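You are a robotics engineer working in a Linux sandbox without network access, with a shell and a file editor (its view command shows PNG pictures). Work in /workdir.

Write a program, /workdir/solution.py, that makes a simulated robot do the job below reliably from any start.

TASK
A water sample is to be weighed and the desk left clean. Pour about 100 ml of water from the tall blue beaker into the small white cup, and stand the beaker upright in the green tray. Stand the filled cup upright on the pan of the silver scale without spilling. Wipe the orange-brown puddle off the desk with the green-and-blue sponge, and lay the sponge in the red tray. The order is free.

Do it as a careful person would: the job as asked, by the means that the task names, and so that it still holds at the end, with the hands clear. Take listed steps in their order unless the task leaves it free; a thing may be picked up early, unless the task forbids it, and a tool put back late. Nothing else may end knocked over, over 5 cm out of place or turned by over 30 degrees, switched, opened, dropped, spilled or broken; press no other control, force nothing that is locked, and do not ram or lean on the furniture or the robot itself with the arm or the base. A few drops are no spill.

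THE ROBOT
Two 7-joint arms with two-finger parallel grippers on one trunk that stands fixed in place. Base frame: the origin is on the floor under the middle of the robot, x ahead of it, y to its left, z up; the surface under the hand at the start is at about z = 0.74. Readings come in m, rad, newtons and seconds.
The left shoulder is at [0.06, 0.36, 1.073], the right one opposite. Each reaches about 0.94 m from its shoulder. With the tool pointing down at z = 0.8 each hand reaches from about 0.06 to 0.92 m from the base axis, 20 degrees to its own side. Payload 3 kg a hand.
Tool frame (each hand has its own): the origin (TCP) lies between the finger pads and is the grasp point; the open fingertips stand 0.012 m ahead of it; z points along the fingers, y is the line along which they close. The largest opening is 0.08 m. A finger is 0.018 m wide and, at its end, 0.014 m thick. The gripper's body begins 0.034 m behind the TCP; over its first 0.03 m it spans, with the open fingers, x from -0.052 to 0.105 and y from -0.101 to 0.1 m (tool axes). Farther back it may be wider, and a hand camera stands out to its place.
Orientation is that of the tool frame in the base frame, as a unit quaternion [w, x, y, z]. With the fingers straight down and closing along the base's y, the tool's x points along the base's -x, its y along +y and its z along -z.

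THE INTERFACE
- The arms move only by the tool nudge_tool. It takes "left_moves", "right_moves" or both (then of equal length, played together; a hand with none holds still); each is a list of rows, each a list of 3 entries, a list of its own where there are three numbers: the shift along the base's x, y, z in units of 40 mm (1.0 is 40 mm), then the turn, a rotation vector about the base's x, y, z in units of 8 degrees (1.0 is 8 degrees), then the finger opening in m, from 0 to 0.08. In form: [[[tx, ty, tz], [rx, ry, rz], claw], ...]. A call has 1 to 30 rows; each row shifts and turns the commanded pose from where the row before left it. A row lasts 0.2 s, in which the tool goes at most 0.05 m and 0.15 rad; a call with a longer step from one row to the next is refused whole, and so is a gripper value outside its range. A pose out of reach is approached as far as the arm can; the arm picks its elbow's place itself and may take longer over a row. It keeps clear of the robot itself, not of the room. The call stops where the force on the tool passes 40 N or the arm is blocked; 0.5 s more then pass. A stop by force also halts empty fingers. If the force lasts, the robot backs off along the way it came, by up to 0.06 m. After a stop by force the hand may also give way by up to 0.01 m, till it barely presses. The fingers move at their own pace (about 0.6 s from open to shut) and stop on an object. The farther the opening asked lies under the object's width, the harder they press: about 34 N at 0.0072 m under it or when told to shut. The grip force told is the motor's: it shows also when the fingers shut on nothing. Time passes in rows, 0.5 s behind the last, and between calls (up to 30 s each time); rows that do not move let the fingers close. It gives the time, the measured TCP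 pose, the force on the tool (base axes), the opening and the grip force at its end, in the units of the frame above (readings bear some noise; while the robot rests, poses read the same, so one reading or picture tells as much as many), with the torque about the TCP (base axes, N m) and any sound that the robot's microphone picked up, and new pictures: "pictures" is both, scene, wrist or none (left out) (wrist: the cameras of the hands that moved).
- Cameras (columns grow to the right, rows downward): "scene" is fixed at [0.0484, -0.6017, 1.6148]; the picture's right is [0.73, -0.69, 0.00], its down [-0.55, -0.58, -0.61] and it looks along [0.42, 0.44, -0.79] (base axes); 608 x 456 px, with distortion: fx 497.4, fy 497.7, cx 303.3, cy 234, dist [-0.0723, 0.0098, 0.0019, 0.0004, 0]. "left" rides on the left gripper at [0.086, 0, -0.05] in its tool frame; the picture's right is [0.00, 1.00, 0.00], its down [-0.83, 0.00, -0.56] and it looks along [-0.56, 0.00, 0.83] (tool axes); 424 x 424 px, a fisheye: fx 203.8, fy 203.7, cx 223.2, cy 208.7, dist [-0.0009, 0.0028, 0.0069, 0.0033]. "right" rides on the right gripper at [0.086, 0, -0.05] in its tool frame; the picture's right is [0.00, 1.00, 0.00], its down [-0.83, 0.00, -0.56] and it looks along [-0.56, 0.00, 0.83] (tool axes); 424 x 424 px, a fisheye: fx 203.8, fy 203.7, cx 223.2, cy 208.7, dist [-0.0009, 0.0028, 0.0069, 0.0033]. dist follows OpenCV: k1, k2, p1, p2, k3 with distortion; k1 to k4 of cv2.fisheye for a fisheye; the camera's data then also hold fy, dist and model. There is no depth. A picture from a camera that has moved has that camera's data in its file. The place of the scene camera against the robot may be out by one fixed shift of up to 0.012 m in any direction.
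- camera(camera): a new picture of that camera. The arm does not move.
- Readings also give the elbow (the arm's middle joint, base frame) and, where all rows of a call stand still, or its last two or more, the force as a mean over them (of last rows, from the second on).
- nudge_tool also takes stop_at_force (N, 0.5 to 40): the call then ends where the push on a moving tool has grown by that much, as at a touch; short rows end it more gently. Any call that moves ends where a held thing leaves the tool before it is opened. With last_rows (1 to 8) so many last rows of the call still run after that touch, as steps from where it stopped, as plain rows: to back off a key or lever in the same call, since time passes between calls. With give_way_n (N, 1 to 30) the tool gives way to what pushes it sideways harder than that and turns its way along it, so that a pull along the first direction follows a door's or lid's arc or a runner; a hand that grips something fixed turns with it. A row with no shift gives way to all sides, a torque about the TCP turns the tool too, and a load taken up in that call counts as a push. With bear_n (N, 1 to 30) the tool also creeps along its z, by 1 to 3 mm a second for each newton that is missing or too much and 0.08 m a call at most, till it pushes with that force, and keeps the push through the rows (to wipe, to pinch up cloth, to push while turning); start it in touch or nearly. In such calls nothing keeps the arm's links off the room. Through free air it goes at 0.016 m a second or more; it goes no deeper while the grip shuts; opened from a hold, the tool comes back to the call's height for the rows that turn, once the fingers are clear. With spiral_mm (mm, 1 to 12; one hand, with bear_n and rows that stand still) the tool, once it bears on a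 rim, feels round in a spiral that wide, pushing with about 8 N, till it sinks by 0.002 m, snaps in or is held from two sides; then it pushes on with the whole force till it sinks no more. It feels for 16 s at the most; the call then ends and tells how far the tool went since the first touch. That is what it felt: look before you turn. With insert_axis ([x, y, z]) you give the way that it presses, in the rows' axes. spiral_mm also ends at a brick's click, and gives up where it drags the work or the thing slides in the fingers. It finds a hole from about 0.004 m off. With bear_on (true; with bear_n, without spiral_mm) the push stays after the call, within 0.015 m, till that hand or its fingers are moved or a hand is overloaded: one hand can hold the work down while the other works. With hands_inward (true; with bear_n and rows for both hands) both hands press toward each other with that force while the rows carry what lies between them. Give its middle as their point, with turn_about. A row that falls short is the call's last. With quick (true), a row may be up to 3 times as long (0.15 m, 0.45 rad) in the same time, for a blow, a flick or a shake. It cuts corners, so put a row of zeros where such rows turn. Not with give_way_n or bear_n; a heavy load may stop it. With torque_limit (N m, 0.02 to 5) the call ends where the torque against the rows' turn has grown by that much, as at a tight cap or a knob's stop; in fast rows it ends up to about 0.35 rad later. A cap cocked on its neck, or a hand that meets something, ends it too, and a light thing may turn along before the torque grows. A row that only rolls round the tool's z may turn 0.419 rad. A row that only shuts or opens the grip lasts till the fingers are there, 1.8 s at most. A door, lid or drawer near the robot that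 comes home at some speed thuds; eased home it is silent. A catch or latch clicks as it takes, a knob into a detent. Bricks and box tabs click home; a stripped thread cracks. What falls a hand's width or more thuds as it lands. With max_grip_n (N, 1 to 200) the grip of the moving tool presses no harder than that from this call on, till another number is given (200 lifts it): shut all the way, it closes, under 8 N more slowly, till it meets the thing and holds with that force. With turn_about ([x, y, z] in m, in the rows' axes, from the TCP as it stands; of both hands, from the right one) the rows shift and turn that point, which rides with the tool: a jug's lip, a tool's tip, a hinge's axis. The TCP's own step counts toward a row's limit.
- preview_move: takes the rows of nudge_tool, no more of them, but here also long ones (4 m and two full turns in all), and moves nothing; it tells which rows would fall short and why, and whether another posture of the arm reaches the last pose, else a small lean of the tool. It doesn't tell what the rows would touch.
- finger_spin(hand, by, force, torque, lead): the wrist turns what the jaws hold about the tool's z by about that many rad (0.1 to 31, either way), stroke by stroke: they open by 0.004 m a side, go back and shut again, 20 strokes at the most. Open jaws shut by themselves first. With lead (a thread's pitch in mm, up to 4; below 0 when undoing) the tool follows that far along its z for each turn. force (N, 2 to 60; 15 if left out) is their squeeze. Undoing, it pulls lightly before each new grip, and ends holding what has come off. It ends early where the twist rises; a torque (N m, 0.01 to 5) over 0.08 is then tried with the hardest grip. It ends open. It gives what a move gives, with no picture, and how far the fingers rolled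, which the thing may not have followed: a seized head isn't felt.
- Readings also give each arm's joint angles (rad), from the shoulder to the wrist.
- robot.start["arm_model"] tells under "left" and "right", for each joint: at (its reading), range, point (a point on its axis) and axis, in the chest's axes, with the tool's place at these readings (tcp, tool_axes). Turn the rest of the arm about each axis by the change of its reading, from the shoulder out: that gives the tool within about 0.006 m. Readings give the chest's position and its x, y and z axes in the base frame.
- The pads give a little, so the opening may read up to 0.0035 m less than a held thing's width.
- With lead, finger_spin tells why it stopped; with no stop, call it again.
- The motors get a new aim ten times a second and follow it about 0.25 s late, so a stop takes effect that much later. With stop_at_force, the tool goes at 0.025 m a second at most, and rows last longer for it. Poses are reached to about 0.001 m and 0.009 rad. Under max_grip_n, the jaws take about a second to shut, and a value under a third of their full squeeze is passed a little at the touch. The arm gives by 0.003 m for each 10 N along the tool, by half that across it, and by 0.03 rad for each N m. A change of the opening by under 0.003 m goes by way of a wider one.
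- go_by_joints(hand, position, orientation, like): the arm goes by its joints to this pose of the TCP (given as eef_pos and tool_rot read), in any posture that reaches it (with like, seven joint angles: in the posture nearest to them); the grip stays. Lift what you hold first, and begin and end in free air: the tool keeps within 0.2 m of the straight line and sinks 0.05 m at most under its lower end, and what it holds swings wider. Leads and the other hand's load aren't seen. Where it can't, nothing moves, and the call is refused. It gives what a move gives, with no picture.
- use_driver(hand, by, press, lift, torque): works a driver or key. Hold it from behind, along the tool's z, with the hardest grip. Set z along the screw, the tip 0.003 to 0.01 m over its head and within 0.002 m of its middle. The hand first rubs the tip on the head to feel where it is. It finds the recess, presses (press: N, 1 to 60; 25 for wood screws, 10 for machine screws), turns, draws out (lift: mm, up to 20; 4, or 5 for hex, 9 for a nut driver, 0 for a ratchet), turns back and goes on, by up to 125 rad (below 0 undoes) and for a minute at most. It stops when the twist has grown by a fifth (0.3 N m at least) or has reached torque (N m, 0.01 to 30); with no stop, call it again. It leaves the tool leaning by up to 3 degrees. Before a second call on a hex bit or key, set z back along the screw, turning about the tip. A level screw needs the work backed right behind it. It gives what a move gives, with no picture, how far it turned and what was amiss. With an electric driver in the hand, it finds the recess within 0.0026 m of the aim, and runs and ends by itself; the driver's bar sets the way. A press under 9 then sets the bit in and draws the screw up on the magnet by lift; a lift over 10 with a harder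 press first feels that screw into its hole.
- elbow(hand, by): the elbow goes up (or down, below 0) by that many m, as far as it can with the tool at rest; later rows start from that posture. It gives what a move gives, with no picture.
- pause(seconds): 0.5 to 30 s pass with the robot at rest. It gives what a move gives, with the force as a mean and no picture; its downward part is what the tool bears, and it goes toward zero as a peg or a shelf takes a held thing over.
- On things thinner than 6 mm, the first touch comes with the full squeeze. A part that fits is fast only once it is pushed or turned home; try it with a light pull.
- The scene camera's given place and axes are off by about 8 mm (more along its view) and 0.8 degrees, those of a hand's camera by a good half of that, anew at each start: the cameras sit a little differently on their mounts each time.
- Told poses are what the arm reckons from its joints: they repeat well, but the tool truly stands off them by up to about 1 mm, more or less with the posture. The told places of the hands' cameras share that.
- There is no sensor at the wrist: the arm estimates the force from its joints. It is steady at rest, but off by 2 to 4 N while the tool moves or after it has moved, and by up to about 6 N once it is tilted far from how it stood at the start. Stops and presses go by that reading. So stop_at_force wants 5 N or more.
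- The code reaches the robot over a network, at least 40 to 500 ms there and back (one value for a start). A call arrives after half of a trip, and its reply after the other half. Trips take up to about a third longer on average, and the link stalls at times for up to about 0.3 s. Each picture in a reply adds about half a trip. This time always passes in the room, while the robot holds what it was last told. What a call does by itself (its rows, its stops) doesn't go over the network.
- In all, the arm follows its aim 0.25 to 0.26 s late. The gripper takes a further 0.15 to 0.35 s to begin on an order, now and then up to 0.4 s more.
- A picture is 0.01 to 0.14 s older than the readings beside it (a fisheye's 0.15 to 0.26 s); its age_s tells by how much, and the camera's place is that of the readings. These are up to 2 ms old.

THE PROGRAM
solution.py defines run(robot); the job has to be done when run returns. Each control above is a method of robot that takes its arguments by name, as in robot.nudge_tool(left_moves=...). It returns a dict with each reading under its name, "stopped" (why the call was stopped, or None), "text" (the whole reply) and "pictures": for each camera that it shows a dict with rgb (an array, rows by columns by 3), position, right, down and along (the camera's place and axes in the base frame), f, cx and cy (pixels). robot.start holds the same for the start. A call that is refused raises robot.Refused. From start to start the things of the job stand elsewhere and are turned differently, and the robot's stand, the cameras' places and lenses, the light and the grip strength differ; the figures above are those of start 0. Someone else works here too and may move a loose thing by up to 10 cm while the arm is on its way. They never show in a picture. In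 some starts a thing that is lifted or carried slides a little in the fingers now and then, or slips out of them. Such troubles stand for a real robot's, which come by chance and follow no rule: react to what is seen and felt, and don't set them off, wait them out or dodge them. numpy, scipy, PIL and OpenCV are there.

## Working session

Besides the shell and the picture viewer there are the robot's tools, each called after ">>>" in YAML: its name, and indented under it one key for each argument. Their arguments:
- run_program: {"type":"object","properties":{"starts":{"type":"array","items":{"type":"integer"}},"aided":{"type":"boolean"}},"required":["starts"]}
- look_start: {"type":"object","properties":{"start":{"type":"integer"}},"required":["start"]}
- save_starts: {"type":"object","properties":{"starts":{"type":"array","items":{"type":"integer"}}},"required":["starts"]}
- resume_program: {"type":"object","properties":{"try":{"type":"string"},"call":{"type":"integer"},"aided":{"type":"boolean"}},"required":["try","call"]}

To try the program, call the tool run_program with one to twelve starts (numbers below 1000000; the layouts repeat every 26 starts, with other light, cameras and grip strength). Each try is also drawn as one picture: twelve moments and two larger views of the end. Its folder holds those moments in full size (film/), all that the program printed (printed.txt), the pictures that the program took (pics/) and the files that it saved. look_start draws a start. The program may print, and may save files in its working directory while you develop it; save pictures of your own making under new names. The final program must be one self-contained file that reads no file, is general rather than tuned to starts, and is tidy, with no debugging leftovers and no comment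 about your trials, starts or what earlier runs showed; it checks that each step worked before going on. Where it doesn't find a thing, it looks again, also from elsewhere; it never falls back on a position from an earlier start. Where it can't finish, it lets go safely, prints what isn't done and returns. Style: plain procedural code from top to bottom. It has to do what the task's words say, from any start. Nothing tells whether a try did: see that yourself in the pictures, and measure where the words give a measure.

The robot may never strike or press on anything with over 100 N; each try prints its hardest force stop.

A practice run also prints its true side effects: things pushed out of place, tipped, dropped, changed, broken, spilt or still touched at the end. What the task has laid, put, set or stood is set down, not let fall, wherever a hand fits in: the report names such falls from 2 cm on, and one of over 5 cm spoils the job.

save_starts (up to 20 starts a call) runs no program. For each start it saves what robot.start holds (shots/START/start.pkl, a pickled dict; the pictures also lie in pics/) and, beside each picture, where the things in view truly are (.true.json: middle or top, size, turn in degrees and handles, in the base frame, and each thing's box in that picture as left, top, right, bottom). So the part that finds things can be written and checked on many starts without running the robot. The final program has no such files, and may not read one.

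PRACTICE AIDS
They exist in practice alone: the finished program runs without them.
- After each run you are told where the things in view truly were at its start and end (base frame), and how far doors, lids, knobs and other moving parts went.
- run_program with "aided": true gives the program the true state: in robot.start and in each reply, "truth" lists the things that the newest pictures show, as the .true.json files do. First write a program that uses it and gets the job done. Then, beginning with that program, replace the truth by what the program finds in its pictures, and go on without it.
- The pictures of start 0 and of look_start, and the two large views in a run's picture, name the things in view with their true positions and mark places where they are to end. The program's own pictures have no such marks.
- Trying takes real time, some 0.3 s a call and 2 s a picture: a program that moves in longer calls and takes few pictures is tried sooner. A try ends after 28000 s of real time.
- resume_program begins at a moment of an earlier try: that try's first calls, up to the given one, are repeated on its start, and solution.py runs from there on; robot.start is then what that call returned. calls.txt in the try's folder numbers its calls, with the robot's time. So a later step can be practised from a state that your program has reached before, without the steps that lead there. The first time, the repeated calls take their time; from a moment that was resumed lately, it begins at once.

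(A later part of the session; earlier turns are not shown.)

```bash
cd /workdir; ls; wc -l src/*.py; cat dev/build.sh; cat src/p1_head.py src/p2_vision.py
```

```text
__pycache__
dev
pics
runs
shots
solution.py
src
start0
  173 src/p1_head.py
  273 src/p2_vision.py
  228 src/p3_motion.py
  259 src/p4_job.py
  272 src/p5_steps.py
 1205 total
cd /workdir; cat src/p1_head.py src/p2_vision.py src/p3_motion.py src/p4_job.py src/p5_steps.py > dev/final.py
if [ "$1" = final ]; then cp dev/final.py solution.py; else cat dev/final.py dev/hook.py $1 > solution.py; fi
python -m py_compile solution.py && wc -l solution.py
"""Pour a water sample, stand it on the scale, and wipe the desk.

The right hand pours and puts the beaker away; the left hand carries the cup
and works the sponge. Things are found by fitting their known shapes to the
pictures of the hand cameras. Lengths are in metres, angles in radians.
"""
from types import SimpleNamespace

import cv2
import numpy as np
from scipy.optimize import minimize
from scipy.spatial.transform import Rotation

DEG = np.pi / 180
DESK = 0.74

# A shape is a list of convex parts. A part is a rectangle (middle x, middle y,
# half length, half width) widened by a radius that is given at several heights.
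TRAY = [((0, 0, 0.088, 0.053), [(0, 0.010), (0.025, 0.012)])]
SHAPES = {
    'beaker': [((0, 0, 0, 0), [(0, 0.024), (0.12, 0.0325)])],
    'cup': [((0, 0, 0, 0), [(0, 0.027), (0.078, 0.0355)])],
    'sponge': [((0, 0, 0.041, 0.026), [(0, 0.004), (0.032, 0.004)])],
    'green tray': TRAY,
    'red tray': TRAY,
    'scale': [((0, 0, 0.095, 0.07), [(0, 0.015), (0.018, 0.015)])],
    'monitor': [((0, 0, 0.07, 0.104), [(0, 0.003), (0.01, 0.003)]),
                ((-0.02, 0, 0.018, 0.027), [(0.01, 0.003), (0.24, 0.003)]),
                ((0.013, 0, 0.02, 0.257), [(0.05, 0.003), (0.384, 0.003)])],
}

# How a thing is recognised: the turns to try, and its parts with the map that shows each.
HALF_TURN = np.arange(-90, 90, 10) * DEG
LOOKS = {
    'monitor': (np.arange(-20, 21, 10) * DEG,
                [('black', SHAPES['monitor'][0]), ('black', ((0.018, 0, 0.01, 0.254), [(0.115, 0.003), (0.055, 0.003)]))]),
    'green tray': (HALF_TURN, [('green', TRAY[0])]),
    'red tray': (HALF_TURN, [('red', TRAY[0])]),
    'scale': (np.arange(-180, 180, 6) * DEG,
              [('edges', ((0, 0, 0.092, 0.067), [(0.018, 0.017)])),
               ('mint', ((-0.085, 0, 0.011, 0.029), [(0.018, 0.001)]))]),
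    'beaker': ([0], [('blue', SHAPES['beaker'][0])]),
    'cup': ([0], [('cream', ((0, 0, 0, 0), [(0.077, 0.0353)]))]),
    'sponge': (HALF_TURN, [('green', ((0, 0, 0.041, 0.026), [(0.025, 0.004), (0.032, 0.004)]))]),
}
GOOD_FIT = {'monitor': 0.3, 'green tray': 0.5, 'red tray': 0.5, 'scale': 0.5,
            'beaker': 0.55, 'cup': 0.56, 'sponge': 0.6}
CELL = 0.004
GRID = np.mgrid[0.24:0.96:CELL, -0.7:0.6:CELL].transpose(1, 2, 0)

# In tool axes: the pad of an open finger, and a whole finger measured from its inner face.
PAD = np.array([[9.8, 48.2, 8.8], [9.8, 48.2, -5.7], [-8.2, 48, -5.2], [-8.2, 40, -5.2],
                [5.3, 40, 12.1], [-3.7, 40, 11.8], [-7.7, 40, 6.8]]) / 1000
FINGER = np.array([[x, y, z] for x in (-0.011, 0.011)
                   for y, z in ((0, 0.012), (0.014, 0.01), (0, -0.008), (0.014, -0.034), (0.032, -0.02), (0.032, -0.034))])

# In tool axes: balls (x, y, z, radius) that cover the gripper, its camera and the wrist.
BODY = np.array([(x, y, z, 0.012) for z in (-0.046, -0.092) for x in (-0.022, 0.022)
                 for y in np.linspace(-0.09, 0.09, 7)]
                + [(x, 0, -0.052, 0.018) for x in (-0.034, 0.05)] + [(0.086, 0, -0.055, 0.024)]
                + [(0.045, y, -0.125, 0.03) for y in (-0.045, 0.045)]
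                + [(0, 0, z, 0.055) for z in (-0.13, -0.17, -0.21, -0.25)])
WRIST_BACK, WRIST_ASIDE = 0.207, 0.088

# A tool pose is (x, y, z, yaw, lean). At yaw 0 the camera is on the robot's side;
# a positive lean lowers the camera's side.
DOWN = np.diag([-1.0, 1.0, -1.0])
UP = np.array([0, 0, 1.0, 0, 0])
OPEN = 0.08
TRAVEL_HEIGHT = DESK + 0.16
HELD_WIDTH = {'beaker': (0.055, 0.068), 'cup': (0.058, 0.074), 'sponge': (0.012, 0.062)}
GRIP_FORCE = {'beaker': 200, 'cup': 12, 'sponge': 19}
# The height of a load over the bare desk, and where it crosses a rim.
SKIM_LIFT, CARRY_LIFT = 0.01, 0.046
GRASP_LEANS = {'beaker': [-35], 'cup': [0, -15, 15, -30], 'sponge': [0, 10, -12, 18, -24, -32]}
GOALS = {'beaker': 'green tray', 'cup': 'scale', 'sponge': 'red tray'}
FLOORS = {'green tray': 0.004, 'red tray': 0.004, 'scale': 0.018}
PAN_AHEAD = 0.018

SURVEY = {'left': [(0.40, 0.30, 0.34, 0), (0.46, 0.28, 0.28, -30), (0.45, 0.04, 0.28, -5)],
          'right': [(0.40, -0.36, 0.34, 0), (0.43, -0.40, 0.28, -35), (0.45, -0.14, 0.28, -5)]}

SAMPLE_ML = 100
# A beaker with FULL_ML in it gives the sample when tipped to POUR_TILT degrees.
FULL_ML, POUR_TILT, MOST_TILT, ML_PER_DEGREE = 155, 82.3, 90, 4.7
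# The inner radius of each vessel by height, and how water in it differs in tint from its wall.
INSIDES = {'beaker': [(0.004, 0.0224), (0.12, 0.0299)], 'cup': [(0.005, 0.0225), (0.03, 0.0287), (0.078, 0.033)]}
WATER_TINT = {'beaker': 0.2, 'cup': -0.06}
# By tilt in degrees: how far the beaker's lip is short of the cup's middle, and over its rim.
LIP_PATH = np.array([(0, 0.07, 0.088), (20, 0.028, 0.064), (30, 0.018, 0.054), (40, 0.012, 0.04), (50, 0.012, 0.027),
                     (60, 0.012, 0.0204), (70, 0.012, 0.015), (82, 0.012, 0.0096), (92, 0.012, 0.012)])


class Trouble(Exception):
    """A step did not go as planned."""


# ---------------------------------------------------------------- geometry

def about_z(angle):
    return Rotation.from_rotvec([0, 0, angle]).as_matrix()


def ring(radius, count=24):
    angles = np.arange(count) * 2 * np.pi / count
    return radius * np.c_[np.cos(angles), np.sin(angles), np.zeros(count)]


def part_points(part):
    """Points whose hull is the part, in the axes of the thing."""
    (x, y, length, width), profile = part
    unit = ring(1.0, 32) @ about_z(np.pi / 32)
    return np.vstack([unit * radius + np.sign(unit) * [length, width, 0] + [x, y, height]
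                      for height, radius in profile])


def placed(points, place):
    """Points of a thing that stands at place = (x, y, yaw, height of its foot)."""
    return np.asarray(points) @ about_z(place[2]).T + [place[0], place[1], place[3]]


def beside(part, x, y):
    """Signed distance from the footprint of a part, in the axes of the thing."""
    (mid_x, mid_y, length, width), profile = part
    u, v = np.abs(x - mid_x) - length, np.abs(y - mid_y) - width
    return (np.hypot(np.maximum(u, 0), np.maximum(v, 0)) + np.minimum(np.maximum(u, v), 0)
            - profile[-1][1])


def own_axes(points, place):
    """The x and y of base-frame points in the axes of a thing."""
    x, y = points[..., 0] - place[0], points[..., 1] - place[1]
    cos, sin = np.cos(place[2]), np.sin(place[2])
    return x * cos + y * sin, y * cos - x * sin


def room_at(places, points, but=None):
    """The distance from points to the nearest footprint."""
    return np.min([beside(part, *own_axes(points, place))
                   for name, place in places.items() if name != but for part in SHAPES[name]], 0)


def height_of(name):
    return SHAPES[name][0][1][-1][0]


def support_at(places, point):
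    """The tray or scale under a point, if any."""
    for name in FLOORS:
        if name in places and beside(SHAPES[name][0], *own_axes(np.asarray(point), places[name])) < 0:
            return name
    return None


def floor_at(places, point):
    return DESK + FLOORS.get(support_at(places, point), 0)


def rotation_of(poses):
    """The tool's axes at one pose or at many."""
    return Rotation.from_euler('ZY', np.asarray(poses)[..., 3:] * [1, -1]).as_matrix() @ DOWN


def between(keys, step, turn):
    """Evenly spaced poses from the first key pose (left out) through the others."""
    poses = []
    for start, end in zip(keys, keys[1:]):
        change = end - start
        count = int(np.ceil(max(np.linalg.norm(change[:3]) / step, np.linalg.norm(change[3:]) / turn, 1e-6)))
        poses += [start + change * (i + 1) / count for i in range(count)]
    return np.array(poses)


# ---------------------------------------------------------------- pictures

def pixels(view, points):
    """Project base-frame points through the fisheye lens."""
    local = (points - view['eye']) @ view['axes'].T
    off_axis = np.hypot(local[..., 0], local[..., 1]) + 1e-12
    angle = np.arctan2(off_axis, local[..., 2])
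    bent = angle * np.polyval([*view['dist'][::-1], 1], np.minimum(angle, 1.4) ** 2)
    return local[..., :2] * (bent / off_axis)[..., None] * view['focal'] + view['middle']


def sample(view, points, *channels):
    """Channels of the picture at a 2-D array of points; 0 beyond its border."""
    uv = pixels(view, points).astype(np.float32)
    return [cv2.remap(view[name], uv, None, cv2.INTER_LINEAR) for name in channels]


def level(height):
    """The cells of the desk as points at a height."""
    return np.dstack([GRID, np.full(GRID.shape[:2], height)])


def ramp(value, middle, width):
    return np.clip((value - middle) / width, -1, 1)


def dip(channel):
    """How far each pixel lies under the median of its surroundings."""
    coarse = np.uint8(np.clip(128 + 400 * cv2.GaussianBlur(channel, (0, 0), 1.2), 0, 255))
    return (np.float32(cv2.medianBlur(coarse, 51)) - coarse) / 400


def outline(view, points, count=72):
    """Points along the silhouette of a convex solid, and their outward steps of one pixel."""
    rays = points - view['eye']
    reach = np.linalg.norm(rays.mean(0))
    axis = rays.mean(0) / reach
    across = np.linalg.svd(axis[None])[2][1:]
    flat = rays @ across.T / (rays @ axis)[:, None]
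    hull = flat[cv2.convexHull(flat.astype(np.float32), returnPoints=False)[:, 0]]
    sides = np.roll(hull, -1, 0) - hull
    lengths = np.linalg.norm(sides, axis=1)
    ends = np.cumsum(lengths)
    along = (np.arange(count) + 0.5) / count * ends[-1]
    side = np.searchsorted(ends, along)
    heading = sides[side] / lengths[side, None]
    edge = hull[side] + heading * (along - ends[side] + lengths[side])[:, None]
    outward = heading[:, ::-1] * [1, -1]
    return view['eye'] + reach * (axis + edge @ across), reach * outward @ across / view['focal'][0]


def climb(score, start, steps):
    """The nearest maximum of a score, to a fiftieth of the steps."""
    size = len(start)
    simplex = np.vstack([np.zeros(size), np.eye(size)])
    best = minimize(lambda move: -score(start + move * steps), simplex[0], method='Nelder-Mead',
                    options={'initial_simplex': simplex, 'xatol': 0.02, 'fatol': 1e-3, 'maxfev': 60 * size})
    return start + best.x * steps


def told_lens(picture, position, rotation):
    """The camera of a picture in the axes of its tool."""
    return {'eye': (np.array(picture['position']) - position) @ rotation,
            'axes': np.array([picture['right'], picture['down'], picture['along']]) @ rotation,
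            'focal': np.array([picture['f'], picture['fy']]),
            'middle': np.array([picture['cx'], picture['cy']]),
            'dist': np.array(picture['dist'])}


def calibrate(lens, images):
    """Find where the camera really sits from the black pads of the open fingers."""
    grey = [cv2.GaussianBlur(image.astype(np.float32).mean(2), (0, 0), 0.8) for image in images]
    light = np.log(np.max([image / np.percentile(image, 85) for image in grey], 0) + 0.03)

    def darkness(shift, widths=(0.8, 1.6)):
        view = dict(lens, eye=lens['eye'] + shift @ lens['axes'], light=light.astype(np.float32))
        total = 0
        for side in (1, -1):
            edge, out = outline(view, PAD * [1, side, 1], 36)
            steps = np.multiply.outer(widths, out)
            total += np.tanh(sample(view, edge + steps, 'light')[0] - sample(view, edge - steps, 'light')[0]).mean()
        return total / 2

    shifts = np.mgrid[-9:10:3, -12:13:3, -24:25:4].reshape(3, -1).T / 1000
    shift = max(shifts, key=lambda shift: darkness(shift, (2, 5)))
    shift = climb(darkness, climb(lambda shift: darkness(shift, (2, 4)), shift, 0.002), 0.001)
    return dict(lens, eye=lens['eye'] + shift @ lens['axes']) if darkness(shift) > 0.35 else lens


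def free_pixels(lens, shape, opening, load):
    """Where the picture shows the room rather than the gripper or its load."""
    free = np.zeros(shape, np.uint8)
    cv2.circle(free, (shape[1] // 2, shape[0] // 2), int(0.55 * shape[0]), 1, -1)
    across = np.tan(np.linspace(-1.25, 1.25, 40)) * 0.06
    body = pixels(lens, np.c_[np.full(40, 0.016), across, np.full(40, -0.031)])
    cv2.fillPoly(free, [np.int32([*body, (body[-1, 0], 2 * shape[0]), (body[0, 0], 2 * shape[0])])], 0)
    for solid in [(FINGER + [0, opening / 2, 0]) * [1, side, 1] for side in (1, -1)] + load:
        edge, out = outline(lens, solid)
        cv2.fillPoly(free, [np.int32(pixels(lens, edge + 4 * out))], 0)
    return free.astype(np.float32)


def develop(image, lens, position, rotation, opening, load):
    """Turn a picture into maps that say, from -1 to 1, how much a pixel looks like each thing."""
    view = dict(lens, eye=position + rotation @ lens['eye'], axes=lens['axes'] @ rotation.T)
    view['free'] = free_pixels(lens, image.shape[:2], opening, load)
    rgb = view['rgb'] = cv2.GaussianBlur(image.astype(np.float32), (0, 0), 0.8)
    glare = rgb.max(2) > 248
    colours, free = sample(view, level(DESK)[12:-12:2, 25:-25:2], 'rgb', 'free')
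    colours = colours[(free > 0.99) & (colours.max(2) < 248)]
    if len(colours) < 50:
        colours = rgb[view['free'] > 0]
    colours = colours[np.argsort(colours.sum(1))]
    rgb = rgb / np.maximum(np.median(colours[len(colours) * 6 // 10:], 0), 1)
    light = rgb.mean(2)
    red, green, blue = np.moveaxis(rgb, 2, 0) / (light + 0.03)
    warm = (red + green) / 2 - blue
    lit = ramp(light, 0.1, 0.04)
    grey = ramp(-np.ptp([red, green, blue], axis=0), -0.2, 0.05)
    view['light'] = np.log(light + 0.03)
    view['tint'] = warm
    view['blue'] = np.minimum(ramp(blue - np.maximum(red, green), 0.11, 0.08), lit)
    view['green'] = np.minimum(ramp(green - np.maximum(red, blue), 0.2, 0.12), lit)
    view['red'] = np.minimum(ramp(red - green - 1.5 * np.maximum(green - blue, 0), 0.35, 0.25), lit)
    view['orange'] = np.minimum(ramp(np.minimum(red - green, green - blue), 0.09, 0.05), ramp(light, 0.25, 0.05))
    view['drops'] = np.minimum(ramp(dip(warm), 0.016, 0.01), ramp(dip(view['light'] + 0.1), 0.035, 0.02))
    view['cream'] = np.where(glare, -1, np.min([ramp(warm, 0.03, 0.03), grey, ramp(light, 0.17, 0.04)], 0))
    view['black'] = np.minimum(ramp(-light, -0.3, 0.1), np.maximum(grey, ramp(-light, -0.14, 0.03)))
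    slope = np.hypot(*np.gradient(view['light']))
    plain = np.minimum(grey, ramp(light, 0.3, 0.1))
    view['edges'] = np.minimum(ramp(slope, 0.025, 0.02), cv2.erode(plain, np.ones((5, 5))))
    view['mint'] = np.minimum(ramp(green - (red + blue) / 2, 0.035, 0.025), plain)
    return view


# ---------------------------------------------------------------- finding things

def plan_map(views, channel, height):
    """A channel of several views, laid out on the level plane at a height."""
    maps = np.array([sample(view, level(height), channel, 'free') for view in views])
    return (maps[:, 0] * maps[:, 1]).sum(0) / np.maximum(maps[:, 1].sum(0), 1)


def likely_places(views, name, allowed, floor):
    """The places on the desk where the colours of the views best match a thing."""
    yaws, parts = LOOKS[name]
    offsets = np.mgrid[-60:61, -60:61].transpose(1, 2, 0) * CELL
    scores = np.zeros((len(yaws),) + GRID.shape[:2], np.float32)
    for channel, part in parts:
        plan = plan_map(views, channel, floor + part[1][-1][0])
        for score, yaw in zip(scores, yaws):
            gap = beside(part, *own_axes(offsets, (0, 0, yaw)))
            inside = np.abs(gap) < CELL if channel == 'edges' else gap < 0
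            around = (gap > 0.008) & (gap < 0.022)
            kernel = inside / inside.sum() - 0.6 * around / around.sum()
            score += cv2.filter2D(plan, -1, kernel, borderType=cv2.BORDER_CONSTANT)
    best = np.where(allowed, scores.max(0), -9)
    places = []
    for _ in range(3):
        cell = np.unravel_index(best.argmax(), best.shape)
        places.append(np.array([*GRID[cell], yaws[scores[(slice(None), *cell)].argmax()], floor]))
        best[cells_near(GRID[cell], 0.04)] = -9
    return places


def contrast(view, solid, channel, widths=(0.8, 1.8)):
    """How sharply a channel falls off across the silhouette of a solid, and the share of it in view."""
    edge, out = outline(view, solid)
    steps = np.multiply.outer(widths, out)
    inner = sample(view, edge - steps, 'free', channel, 'light')
    outer = sample(view, edge + steps, 'free', channel, 'light')
    free = inner[0] * outer[0]
    by_colour = (inner[1] - outer[1]) / 2
    by_light = np.tanh(np.abs(inner[2] - outer[2]) / 0.15)
    share = {'edges': 1.0, 'cream': 0.62}.get(channel, 0.15)
    return np.array([(free * (share * by_light + (1 - share) * by_colour)).mean(), free.mean()])


def match(views, name, place, widths=(0.8, 1.8)):
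    """The contrast of a thing at a place, and the share of it in view, for each view."""
    solids = [(placed(part_points(part), place), channel) for channel, part in LOOKS[name][1]]
    return np.mean([[contrast(view, *solid, widths) for view in views] for solid in solids], 0)


def settle(views, name, place, places):
    """Shift a thing until its outline best matches the views; also tell how well it does."""
    shares = match(views, name, place)[:, 1]
    order = np.argsort([np.linalg.norm(view['eye'][:2] - place[:2]) - share for view, share in zip(views, shares)])
    views = [views[i] for i in order[:3] if shares[i] > 0.25]
    if not views:
        return place, 0
    place = place.copy()
    size = 3 if len(LOOKS[name][0]) > 1 else 2
    for widths, step in (((2, 5), 0.005), ((0.8, 1.8), 0.0015)):
        place[3] = floor_at(places, place) if name in GOALS else DESK
        place[:size] = climb(lambda trial: match(views, name, [*trial, *place[size:]], widths)[:, 0].sum(),
                             place[:size], step * np.array([1, 1, 12])[:size])
    score, share = match(views, name, place, (1.5, 3)).sum(0)
    return place, score / max(share, 0.45)


def locate(views, name, places, radius=None):
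    """Where the views show a thing, within a radius of its last place or anywhere; else None."""
    allowed = np.ones(GRID.shape[:2], bool)
    guesses, floor = [], DESK
    if name in places:
        guesses, floor = [places[name]], places[name][3]
        if radius:
            allowed = cells_near(places[name], radius)
    if name == 'sponge' and 'green tray' in places:
        allowed &= beside(TRAY[0], *own_axes(GRID, places['green tray'])) > 0.02
    if name == 'monitor':
        allowed &= GRID[..., 0] > 0.45
    guesses += likely_places(views, name, allowed, floor)
    best, best_fit = None, GOOD_FIT[name]
    for guess in guesses:
        place, fit = settle(views, name, guess, places)
        unmoved = name in places and np.linalg.norm((place - places[name])[:2]) < 0.012
        if fit + 0.1 * unmoved > best_fit:
            best, best_fit = place, fit + 0.1 * unmoved
    return best


def patches(views, channel, allowed, least):
    """The patches of the desk that show in a channel, largest first, each as its cells."""
    shown = np.uint8((plan_map(views, channel, DESK) > 0.1) & allowed)
    shown = cv2.morphologyEx(shown, cv2.MORPH_OPEN, np.ones((2, 2)))
    count, labels = cv2.connectedComponents(cv2.dilate(shown, np.ones((7, 7))))
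    found = [GRID[(labels == label) & (shown > 0)] for label in range(1, count)]
    return sorted((cells for cells in found if len(cells) >= least), key=len, reverse=True)


def cells_near(point, radius):
    return np.linalg.norm(GRID - point[:2], axis=2) < radius


def bare_desk(view, places):
    """The cells of the desk that no known thing covers in a view."""
    covered = np.zeros_like(view['free'])
    for name, place in places.items():
        for part in SHAPES[name] if name != 'monitor' else []:
            points = placed(part_points(part), place)
            if (points.mean(0) - view['eye']) @ view['axes'][2] > 0.05:
                edge, out = outline(view, points)
                cv2.fillPoly(covered, [np.int32(pixels(view, edge + 10 * out))], 1)
    return (plan_map([dict(view, covered=covered)], 'covered', DESK) < 0.5) & (GRID[..., 0] > 0.29)


def inner_radius(name, height):
    return np.interp(height, *np.transpose(INSIDES[name]))


def water_ml(view, name, foot):
    """The water in an upright vessel, from the height of the edge of its surface; None if no edge shows."""
    bottom, top = INSIDES[name][0][0], height_of(name)
    heights = np.arange(bottom + 0.004, top - 0.008, 0.0005)
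    unit = ring(1.0, 90)
    edge = foot + unit * inner_radius(name, heights)[:, None, None] + UP[:3] * heights[:, None, None]
    rays = edge - view['eye']
    at_rim = view['eye'] + rays * ((foot[2] + top - view['eye'][2]) / rays[..., 2:])
    open_to_view = np.linalg.norm(at_rim[..., :2] - foot[:2], axis=2) < inner_radius(name, top) - 0.003
    step = unit * np.linalg.norm(rays, axis=2, keepdims=True) * 1.5 / view['focal'][0]
    water, _ = sample(view, edge - step, 'tint', 'free')
    wall, free = sample(view, edge + step, 'tint', 'free')
    weight = open_to_view * free
    scores = (weight * np.tanh((water - wall) / WATER_TINT[name])).sum(1) / (weight.sum(1) + 8)
    scores = np.convolve(scores, np.hanning(7) / 3, 'same')
    if scores.max() < 0.15:
        return None
    slices = np.linspace(bottom, heights[scores.argmax()], 50)
    return 1e6 * np.mean(np.pi * inner_radius(name, slices) ** 2) * (slices[-1] - bottom)
```

```bash
cd /workdir; cat src/p3_motion.py src/p4_job.py
```

```text
# ---------------------------------------------------------------- planning

def clearance(job, hand, poses, target=None, below=()):
    """For each pose, the least gap between the hand with its load and the things on the desk.

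    The target is left out; the things named in below may be touched by fingers and load.
    """
    axes = rotation_of(poses)
    half = (np.mean(HELD_WIDTH[hand.load]) if hand.load else OPEN) / 2
    tips = [(0, side * (half + out), z, 0.01) for side in (1, -1) for out, z in ((0.006, 0.002), (0.02, -0.022))]
    balls = np.vstack([BODY, tips, *[np.c_[solid[::2], np.zeros(len(solid[::2]))] for solid in load_solids(hand)]])
    centres = poses[:, None, :3] + balls[:, :3] @ axes.transpose(0, 2, 1)
    gaps = (centres[:, :len(BODY), 2] - BODY[:, 3]).min(1) - DESK
    for name, place in job.places.items():
        if name in (target, hand.load):
            continue
        count = len(BODY) if name in below else len(balls)
        x, y = own_axes(centres[:, :count], place)
        z = centres[:, :count, 2] - place[3]
        for part in SHAPES[name]:
            aside = beside(part, x, y)
            over = np.maximum(part[1][0][0] - z, z - part[1][-1][0])
            gap = np.hypot(np.maximum(aside, 0), np.maximum(over, 0)) + np.minimum(np.maximum(aside, over), 0)
            gaps = np.minimum(gaps, (gap - balls[:count, 3]).min(1) - 0.006 * (name == 'monitor'))
    return gaps


def twist_of(hand, poses):
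    """How far the last joint is turned from the middle of its range, roughly."""
    heading = np.arctan2(poses[..., 1] - hand.shoulder[1], poses[..., 0] - hand.shoulder[0])
    return poses[..., 3] - heading + hand.sign * 45 * DEG


def strain(hand, poses):
    """For each pose, how hard it is for the arm: 0 with ease, infinite out of reach."""
    along = rotation_of(poses)[:, :, 2]
    flange = poses[:, :3] - WRIST_BACK * along
    home = hand.shoulder - flange
    home -= along * (home * along).sum(1)[:, None]
    wrist = flange + WRIST_ASIDE * home / np.linalg.norm(home, axis=1)[:, None]
    reach = np.linalg.norm(wrist - hand.shoulder, axis=1)
    twist = np.abs(twist_of(hand, poses))
    excess = np.array([(reach - 0.64) / 0.035, (0.325 - reach) / 0.05, (twist - 115 * DEG) / (20 * DEG),
                       (0.3 - flange[:, 0]) / 0.05])
    return np.where(excess.max(0) < 2, (np.maximum(excess, 0) ** 2).sum(0), np.inf)


def cost_of(job, hand, poses, least_gap=0.004, **contact):
    """For each pose, its strain plus a price for being close to things; infinite if too close."""
    gaps = clearance(job, hand, poses, **contact)
    return strain(hand, poses) + np.where(gaps > least_gap, (np.maximum(0.035 - gaps, 0) / 0.012) ** 2, np.inf)


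def yaws_at(hand, point, step=15):
    """Yaws at even steps (degrees) over the range of the last joint."""
    return np.arange(-150, 151, step) * DEG - twist_of(hand, np.array([*point[:2], 0, 0, 0]))


def option(job, hand, keys, extra=0, **contact):
    """A way to do something, as (cost, key poses); the hand travels to the first of them."""
    keys = np.array(keys)
    turning = 0.3 * abs(keys[0, 3] - hand.yaw)
    return cost_of(job, hand, keys, **contact).max() + extra + turning, keys


def ranked(options):
    return sorted((item for item in options if np.isfinite(item[0])), key=lambda item: item[0])


def routes(job, hand, goal):
    """The best few ways to a pose, each as the key poses after the present one."""
    start = raised(job, hand)
    least_gap = min(0.004, clearance(job, hand, start[None])[0] - 0.002)
    ends = np.nan_to_num(cost_of(job, hand, np.array([start, goal]), least_gap), posinf=9)

    def priced(keys):
        poses = between([start, *keys], 0.02, 0.15)
        costs = cost_of(job, hand, poses, least_gap)
        hoist = bool(hand.load) * (poses[:, 2].max() - max(start[2], goal[2]))
        return len(poses) + costs.sum() + 5 * max(costs.max() - ends.max(), 0) + 400 * max(hoist, 0), keys, costs.max()

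    ways = [priced([goal])]
    if ways[0][2] > ends.max() + 0.5:
        dice = np.random.default_rng(0)
        for _ in range(160):
            spot = (start + goal) / 2 + dice.normal(0, 0.04 + 0.1 * dice.random(), 5) * [1, 1, 0, 0, 0]
            spot[2] = max(start[2], goal[2]) + dice.choice([0, 0, 0, 0.03, 0.11])
            shares = np.sort(np.clip(dice.uniform(-0.5, 1.5, 2), 0, 1))
            ways.append(priced([np.r_[spot[:3], start[3:] + share * (goal - start)[3:]] for share in shares] + [goal]))
    return [way[1] for way in ranked(ways)[:3]]


# ---------------------------------------------------------------- moving

def frame_of(job, hand):
    """The measured position and axes of a tool."""
    w, x, y, z = job.reply[hand.side + '_tool_rot']
    return np.array(job.reply[hand.side + '_eef_pos']), Rotation.from_quat([x, y, z, w]).as_matrix()


def pose_of(job, hand):
    position, axes = frame_of(job, hand)
    yaw = np.arctan2(-axes[0, 1], axes[1, 1])
    yaw += 2 * np.pi * np.round((hand.yaw - yaw) / (2 * np.pi))
    return np.array([*position, yaw, np.arctan2(-axes[2, 0], -axes[2, 2])])


def raised(job, hand):
    """The present pose, with a load at least high enough to cross a rim."""
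    pose = pose_of(job, hand)
    return pose + UP * max(DESK + CARRY_LIFT - hand.foot[2] - pose[2], 0) if hand.load else pose


def rows_through(job, hand, poses):
    """The rows that lead from the measured pose through the poses."""
    position, axes = frame_of(job, hand)
    shifts = np.diff([position, *poses[:, :3]], axis=0) / 0.04
    frames = Rotation.from_matrix([axes, *rotation_of(poses)])
    turns = (frames[1:] * frames[:-1].inv()).as_rotvec() / (8 * DEG)
    return [[shift.tolist(), turn.tolist(), hand.opening] for shift, turn in zip(shifts, turns)]


def nudge(job, hand, rows, **settings):
    """Play rows; make sure that the load is still held, and tell why the call stopped, if it did."""
    job.reply = job.robot.nudge_tool(**{hand.side + '_moves': rows}, **settings)
    hand.yaw += sum(row[1][2] for row in rows) * 8 * DEG * (not job.reply['stopped'])
    hand.yaw = pose_of(job, hand)[3]
    if hand.load and not holds(job, hand, hand.load):
        raise Trouble(f'the {hand.load} slipped out of the {hand.side} hand')
    return job.reply['stopped']


def holds(job, hand, name):
    least, most = HELD_WIDTH[name]
    return least < job.reply[hand.side + '_gripper_width'] < most and 'left the tool' not in str(job.reply['stopped'])


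def has_slid(job, hand):
    """Whether a vessel was seen to have sunk in the fingers, or its taper holds them farther apart."""
    return (hand.foot[2] < grip_offset(hand.load, hand.upright)[2] - 0.007
            or job.reply[hand.side + '_gripper_width'] > hand.first_width + 0.0008)


def stay(job, hand, count=1, **settings):
    return nudge(job, hand, [[[0, 0, 0], [0, 0, 0], hand.opening]] * count, **settings)


def play(job, hand, poses, tolerance=0.007, **settings):
    """Move through closely spaced poses, all the way."""
    for first in range(0, len(poses), 30):
        chunk = poses[first:first + 30]
        stopped = nudge(job, hand, rows_through(job, hand, chunk), **settings)
        miss = np.abs(pose_of(job, hand) - chunk[-1])
        if stopped or np.linalg.norm(miss[:3]) > tolerance or np.linalg.norm(miss[3:]) > 0.03:
            raise Trouble(f'the {hand.side} hand did not arrive: {stopped or "it fell short"}')


def move(job, hand, *keys, step=None, **settings):
    """Move in straight lines, more gently with a load."""
    usual, turn = (0.018, 0.08) if hand.load in INSIDES else (0.036, 0.11)
    play(job, hand, between([pose_of(job, hand), *keys], step or usual, turn), **settings)


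def reachable(job, hand, keys):
    rows = rows_through(job, hand, between([pose_of(job, hand), *keys], 9, 1.0))
    return 'would fall short' not in job.robot.preview_move(**{hand.side + '_moves': rows[:30]})['text']


def check_grip(job, hand):
    """Stand a vessel down for a new grasp if it has slid and the desk below is free."""
    name, pose = hand.load, pose_of(job, hand)
    pose[2] = DESK - hand.foot[2]
    if has_slid(job, hand) and clearance(job, hand, pose[None])[0] > 0.002:
        set_down(job, hand, pose)
        raise Trouble(f'the {name} slid in the {hand.side} hand')


def carry(job, hand, way):
    """Take a vessel along a way: close over the desk as far as that is free, and higher only if it is well held."""
    check_grip(job, hand)
    start = raised(job, hand)
    high = np.array([start, *between([start, *way], 0.018, 0.08)])
    low = high + np.outer(DESK + SKIM_LIFT - hand.foot[2] - high[:, 2], UP)
    free = np.argmin([*np.isfinite(cost_of(job, hand, low, 0.02)), False])
    if free > 3:
        move(job, hand, *low[:free])
        check_grip(job, hand)
        high = high[free - 1:]
    if len(high) > 2:
        move(job, hand, high[0])
        look(job, hand)
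        check_grip(job, hand)
    move(job, hand, *high)


def travel(job, hand, options, purpose):
    """Go to the first pose of the cheapest option that the arm can follow; return its poses."""
    for _, keys in ranked(options)[:12]:
        for way in routes(job, hand, keys[0]):
            if reachable(job, hand, [*way, *keys[1:]]):
                if hand.load in INSIDES:
                    carry(job, hand, way)
                else:
                    move(job, hand, raised(job, hand), *way)
                return keys
    raise Trouble(f'the {hand.side} hand has no clear way to {purpose}')


def set_fingers(job, hand, opening, **settings):
    hand.opening = opening
    stay(job, hand, 3, **settings)


def rise(job, hand):
    """Draw an empty hand straight up over all loose things, and let it open wide."""
    pose = pose_of(job, hand)
    if not hand.load and pose[2] < TRAVEL_HEIGHT - 0.002:
        move(job, hand, pose + UP * (TRAVEL_HEIGHT + 0.01 - pose[2]), step=0.02)
    if not hand.load:
        hand.opening = OPEN


def park(job, hand):
    """Take an empty hand up and out of the way."""
    rise(job, hand)
    travel(job, hand, [(0, np.array([[0.37, hand.sign * 0.48, DESK + 0.38, 0, 0]]))], 'its resting place')


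# ---------------------------------------------------------------- looking

def load_solids(hand):
    """The hull of what a hand holds, in tool axes."""
    if not hand.load:
        return []
    return [(part_points(SHAPES[hand.load][0]) + hand.foot) @ rotation_of([0, 0, 0, 0, hand.upright])]


def snapshot(job, hand):
    stay(job, hand, pictures='wrist')
    return job.reply['pictures'][hand.side], *frame_of(job, hand)


def seat_vessel(hand, position, axes):
    """Note from its rim how a vessel sits in the fingers, in which it may have slid."""
    frame = axes @ rotation_of([0, 0, 0, 0, hand.upright]).T
    rim = part_points(SHAPES[hand.load][0])[32:]
    channel = LOOKS[hand.load][1][0][0]

    def fit(foot, widths=(3, 8)):
        return contrast(hand.own_view, position + (rim + foot) @ frame.T, channel, widths)[0]

    foot = max(hand.foot - np.outer(np.arange(0, 0.033, 0.004), UP[:3]), key=fit)
    foot = climb(lambda foot: fit(foot, (1, 2)), climb(fit, foot, 0.003), 0.001)
    if fit(foot) > 0.5 and np.linalg.norm((foot - hand.foot)[:2]) < 0.012:
        hand.foot = foot


def look(job, hand):
    """A view of the desk past the hand and its load."""
    picture, position, axes = snapshot(job, hand)
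    view = develop(picture['rgb'], hand.lens, position, axes, job.reply[hand.side + '_gripper_width'], load_solids(hand))
    if hand.load in INSIDES:
        hand.own_view = dict(view, free=np.ones_like(view['free']))
        seat_vessel(hand, position, axes)
    return view


def survey(job):
    """Look over the whole desk with both hands, and note where everything is."""
    views = []
    for hand in (job.left, job.right):
        shots = []
        for x, y, z, lean in SURVEY[hand.side]:
            travel(job, hand, [(0, np.array([[x, y, DESK + z, 0, lean * DEG]]))], 'look over the desk')
            shots.append(snapshot(job, hand))
        park(job, hand)
        if hand.lens is None:
            hand.lens = calibrate(told_lens(*shots[0]), [picture['rgb'] for picture, _, _ in shots])
        views += [develop(picture['rgb'], hand.lens, position, axes, OPEN, []) for picture, position, axes in shots]
    for name in LOOKS:
        place = locate(views, name, job.places)
        if place is not None:
            job.places[name] = place
    if job.spill is None:
        job.puddles = patches(views, 'orange', True, 30)[:1]
        job.spill = job.puddles[0].mean(0) if job.puddles else None
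    elif not job.puddles:
        job.puddles = patches(views, 'orange', cells_near(job.spill, 0.12), 4)


def need(job, *names):
    for name in names:
        if name not in job.places:
            raise Trouble(f'the {name} has not been found')


def observe(job, hand, target):
    """Take a picture, find the target in it and note other things that have moved; None if it is not seen."""
    views = [look(job, hand)]
    for name, known in job.places.items():
        if name not in (target, hand.load, 'monitor'):
            score, share = match(views, name, known, (3, 5))[0]
            if share > 0.6 and score < 0.3 * share:
                place = locate(views, name, job.places, 0.14)
                if place is not None and match(views, name, place)[0, 1] > 0.6:
                    job.places[name] = place
    place = locate(views, target, job.places, 0.14)
    if place is None:
        return None
    job.places[target] = place
    return views[0]


def viewpoints(job, hand, spot, distance, avoid=None):
    """Options for aiming a hand's camera, past its load, at a spot on the desk, if need be from a new side."""
    aim = hand.lens['axes'][2] - 0.45 * bool(hand.load) * hand.lens['axes'][1]
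    lowest = DESK + CARRY_LIFT - hand.foot[2] if hand.load else TRAVEL_HEIGHT
    options = []
    for lean in [hand.upright] if hand.load else [-15 * DEG, 5 * DEG]:
        for yaw in yaws_at(hand, spot):
            to_spot = rotation_of([0, 0, 0, yaw, lean]) @ (hand.lens['eye'] + distance * aim / np.linalg.norm(aim))
            x, y, z = [*spot[:2], DESK] - to_spot
            same = avoid is not None and abs(yaw - avoid) < 40 * DEG
            options.append(option(job, hand, [[x, y, max(z, lowest), yaw, lean]], 3 * same))
    return options


def search(job, hand, name):
    """Look for a thing from other places until it is seen; return that view."""
    rise(job, hand)
    for distance in (0.17, 0.3) if hand.load else (0.28, 0.36):
        travel(job, hand, viewpoints(job, hand, job.places[name], distance, hand.yaw), f'look for the {name}')
        view = observe(job, hand, name)
        if view:
            return view
    raise Trouble(f'the {name} is not to be seen')


def arrive(job, hand, name, make_options, tolerance):
    """Travel to a thing, and follow it until a picture shows it where it was expected."""
    for _ in range(6):
        expected = job.places[name]
        keys = travel(job, hand, make_options(), f'the {name}')
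        view = observe(job, hand, name)
        if view is None:
            search(job, hand, name)
        elif np.linalg.norm((job.places[name] - expected)[:2]) < tolerance:
            return keys + [*(job.places[name] - expected)[:2], 0, 0, 0], view
    raise Trouble(f'the {name} does not stay in one place')


# ---------------------------------------------------------------- picking up and setting down

def grip_offset(name, lean):
    """From the grasp point to the foot of an upright thing, at yaw 0: as deep as the gripper's body allows."""
    if name == 'sponge':
        return np.array([0, 0, -0.022])
    radius = SHAPES[name][0][1][-1][1]
    ahead = 0.0035 * np.sin(lean)
    depth = min(0.023, (0.0314 - (radius - abs(ahead)) * abs(np.sin(lean))) / np.cos(lean))
    return np.array([ahead, 0, depth - height_of(name)])


def holding(hand, name, lean):
    """The hand as it would be with a thing in it."""
    return SimpleNamespace(**{**vars(hand), 'load': name, 'upright': lean, 'foot': grip_offset(name, lean)})


def standing_pose(hand, point, yaw):
    """The pose at which the load stands upright with its foot at a point."""
    return np.array([*(point - about_z(yaw) @ hand.foot), yaw, hand.upright])


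def goal_options(job, hand):
    """Options for setting the load down in its tray or on the scale's pan; the sponge may go in one end first."""
    support = GOALS[hand.load]
    spots = {'scale': [0], 'green tray': [0, -0.04, 0.04], 'red tray': [0, -0.015, 0.015, -0.032, 0.032]}[support]
    footprint, slants = load_solids(hand)[0][:32], [0]
    if hand.load == 'sponge':
        footprint = np.vstack([footprint, [(x, y, 0) for x in (-0.009, 0.009) for y in (-0.05, 0.05)]])
        slants = np.array([0, -8, 8, -16, 16]) * DEG
    options = []
    for x in spots:
        point = placed([x + PAN_AHEAD * (support == 'scale'), 0, FLOORS[support]], job.places[support])
        for yaw in yaws_at(hand, point):
            pose = standing_pose(hand, point, yaw)
            feet = pose[:3] + footprint @ rotation_of(pose).T
            room = -beside(SHAPES[support][0], *own_axes(feet, job.places[support])).max()
            for slant in slants if room > 0.012 else []:
                keys = [pose + [0, 0, lift + 0.045 * abs(slant), 0, slant]
                        for lift in (CARRY_LIFT - FLOORS[support], 0)]
                options.append(option(job, hand, keys, 50 * max(0.04 - room, 0) + 25 * abs(slant), below=[support]))
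    return options


def grasp_options(job, hand, name):
    """Options for a grasp (look, hover, grasp) from which the thing can also be taken to its goal."""
    place = job.places[name]
    point = place[[0, 1, 3]]
    if name == 'sponge':
        turns = [(place[2] + half * np.pi + skew, 12 * abs(skew)) for half in range(-3, 4) for skew in (0, -0.35, 0.35)]
    else:
        turns = [(yaw, 0) for yaw in yaws_at(hand, point)]
    options = []
    for lean in np.array(GRASP_LEANS[name]) * DEG:
        loaded = holding(hand, name, lean)
        later = min([40] + [cost for cost, _ in goal_options(job, loaded)]) if GOALS[name] in job.places else 0
        for yaw, price in turns:
            grasp = standing_pose(loaded, point, yaw)
            hover = grasp + UP * (0.028 + height_of(name) + loaded.foot[2])
            keys = [hover + UP * max(TRAVEL_HEIGHT - hover[2], 0), hover, grasp]
            options.append(option(job, hand, keys, later + price + 3 * abs(lean),
                                  target=name, below=[support_at(job.places, point)]))
    return options


def pick_up(job, hand, name):
    """Grasp a thing and lift it a little."""
    for _ in range(3):
        rise(job, hand)
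        (_, hover, grasp), view = arrive(job, hand, name, lambda: grasp_options(job, hand, name), 0.012)
        expected = job.places[name]
        move(job, hand, hover)
        view = observe(job, hand, name)
        shift = np.array([*(job.places[name] - expected)[:2], 0, 0, 0])
        if view and np.linalg.norm(shift) < 0.008:
            break
    else:
        raise Trouble(f'the {name} could not be placed between the fingers')
    move(job, hand, hover + shift - UP * 0.01)
    move(job, hand, grasp + shift, step=0.005, stop_at_force=9)
    set_fingers(job, hand, 0.0, max_grip_n=GRIP_FORCE[name])
    if not holds(job, hand, name):
        raise Trouble(f'the fingers missed the {name}')
    hand.load, hand.upright, hand.foot = name, grasp[4], grip_offset(name, grasp[4])
    hand.first_width = job.reply[hand.side + '_gripper_width']
    move(job, hand, pose_of(job, hand) + UP * SKIM_LIFT, step=0.005)


def touch_down(job, hand, pose):
    """Lower the load until it touches, at about the height of a pose."""
    move(job, hand, pose + UP * max(pose_of(job, hand)[2] - pose[2], 0.012))
    for force in (5, 7, 9):
        rows = rows_through(job, hand, between([pose_of(job, hand), pose - UP * 0.012], 0.003, 0.05))
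        nudge(job, hand, rows[:30], stop_at_force=force)
        if pose_of(job, hand)[2] < pose[2] + 0.003:
            return


def set_down(job, hand, pose):
    touch_down(job, hand, pose)
    let_go(job, hand)
    rise(job, hand)


def let_go(job, hand):
    """Open the fingers, only a little if they have lost their load, and note the load as standing below them."""
    name, hand.load = hand.load, None
    if name:
        pose = pose_of(job, hand)
        foot = pose[:3] + about_z(pose[3]) @ hand.foot
        job.places[name] = np.array([foot[0], foot[1], pose[3], floor_at(job.places, foot)])
    width = job.reply[hand.side + '_gripper_width']
    set_fingers(job, hand, width + 0.012 if width < 0.012 else OPEN)


def at_goal(job, name):
    """Whether a thing was last seen well inside its tray or on the pan."""
    if name not in job.places or GOALS[name] not in job.places or name in (job.left.load, job.right.load):
        return False
    x, y = own_axes(job.places[name], job.places[GOALS[name]])
    if name == 'cup':
        return max(abs(x - PAN_AHEAD), abs(y)) < 0.04
    return abs(x) < 0.075 and abs(y) < 0.04


def put_away(job, hand):
    """Stand the load at its goal, and check that it is there; return the view that shows it."""
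    name = hand.load
    keys, _ = arrive(job, hand, GOALS[name], lambda: goal_options(job, hand), 0.006)
    set_down(job, hand, keys[-1])
    view = observe(job, hand, name) or search(job, hand, name)
    if not at_goal(job, name):
        raise Trouble(f'the {name} is not well placed on the {GOALS[name]}')
    return view
```

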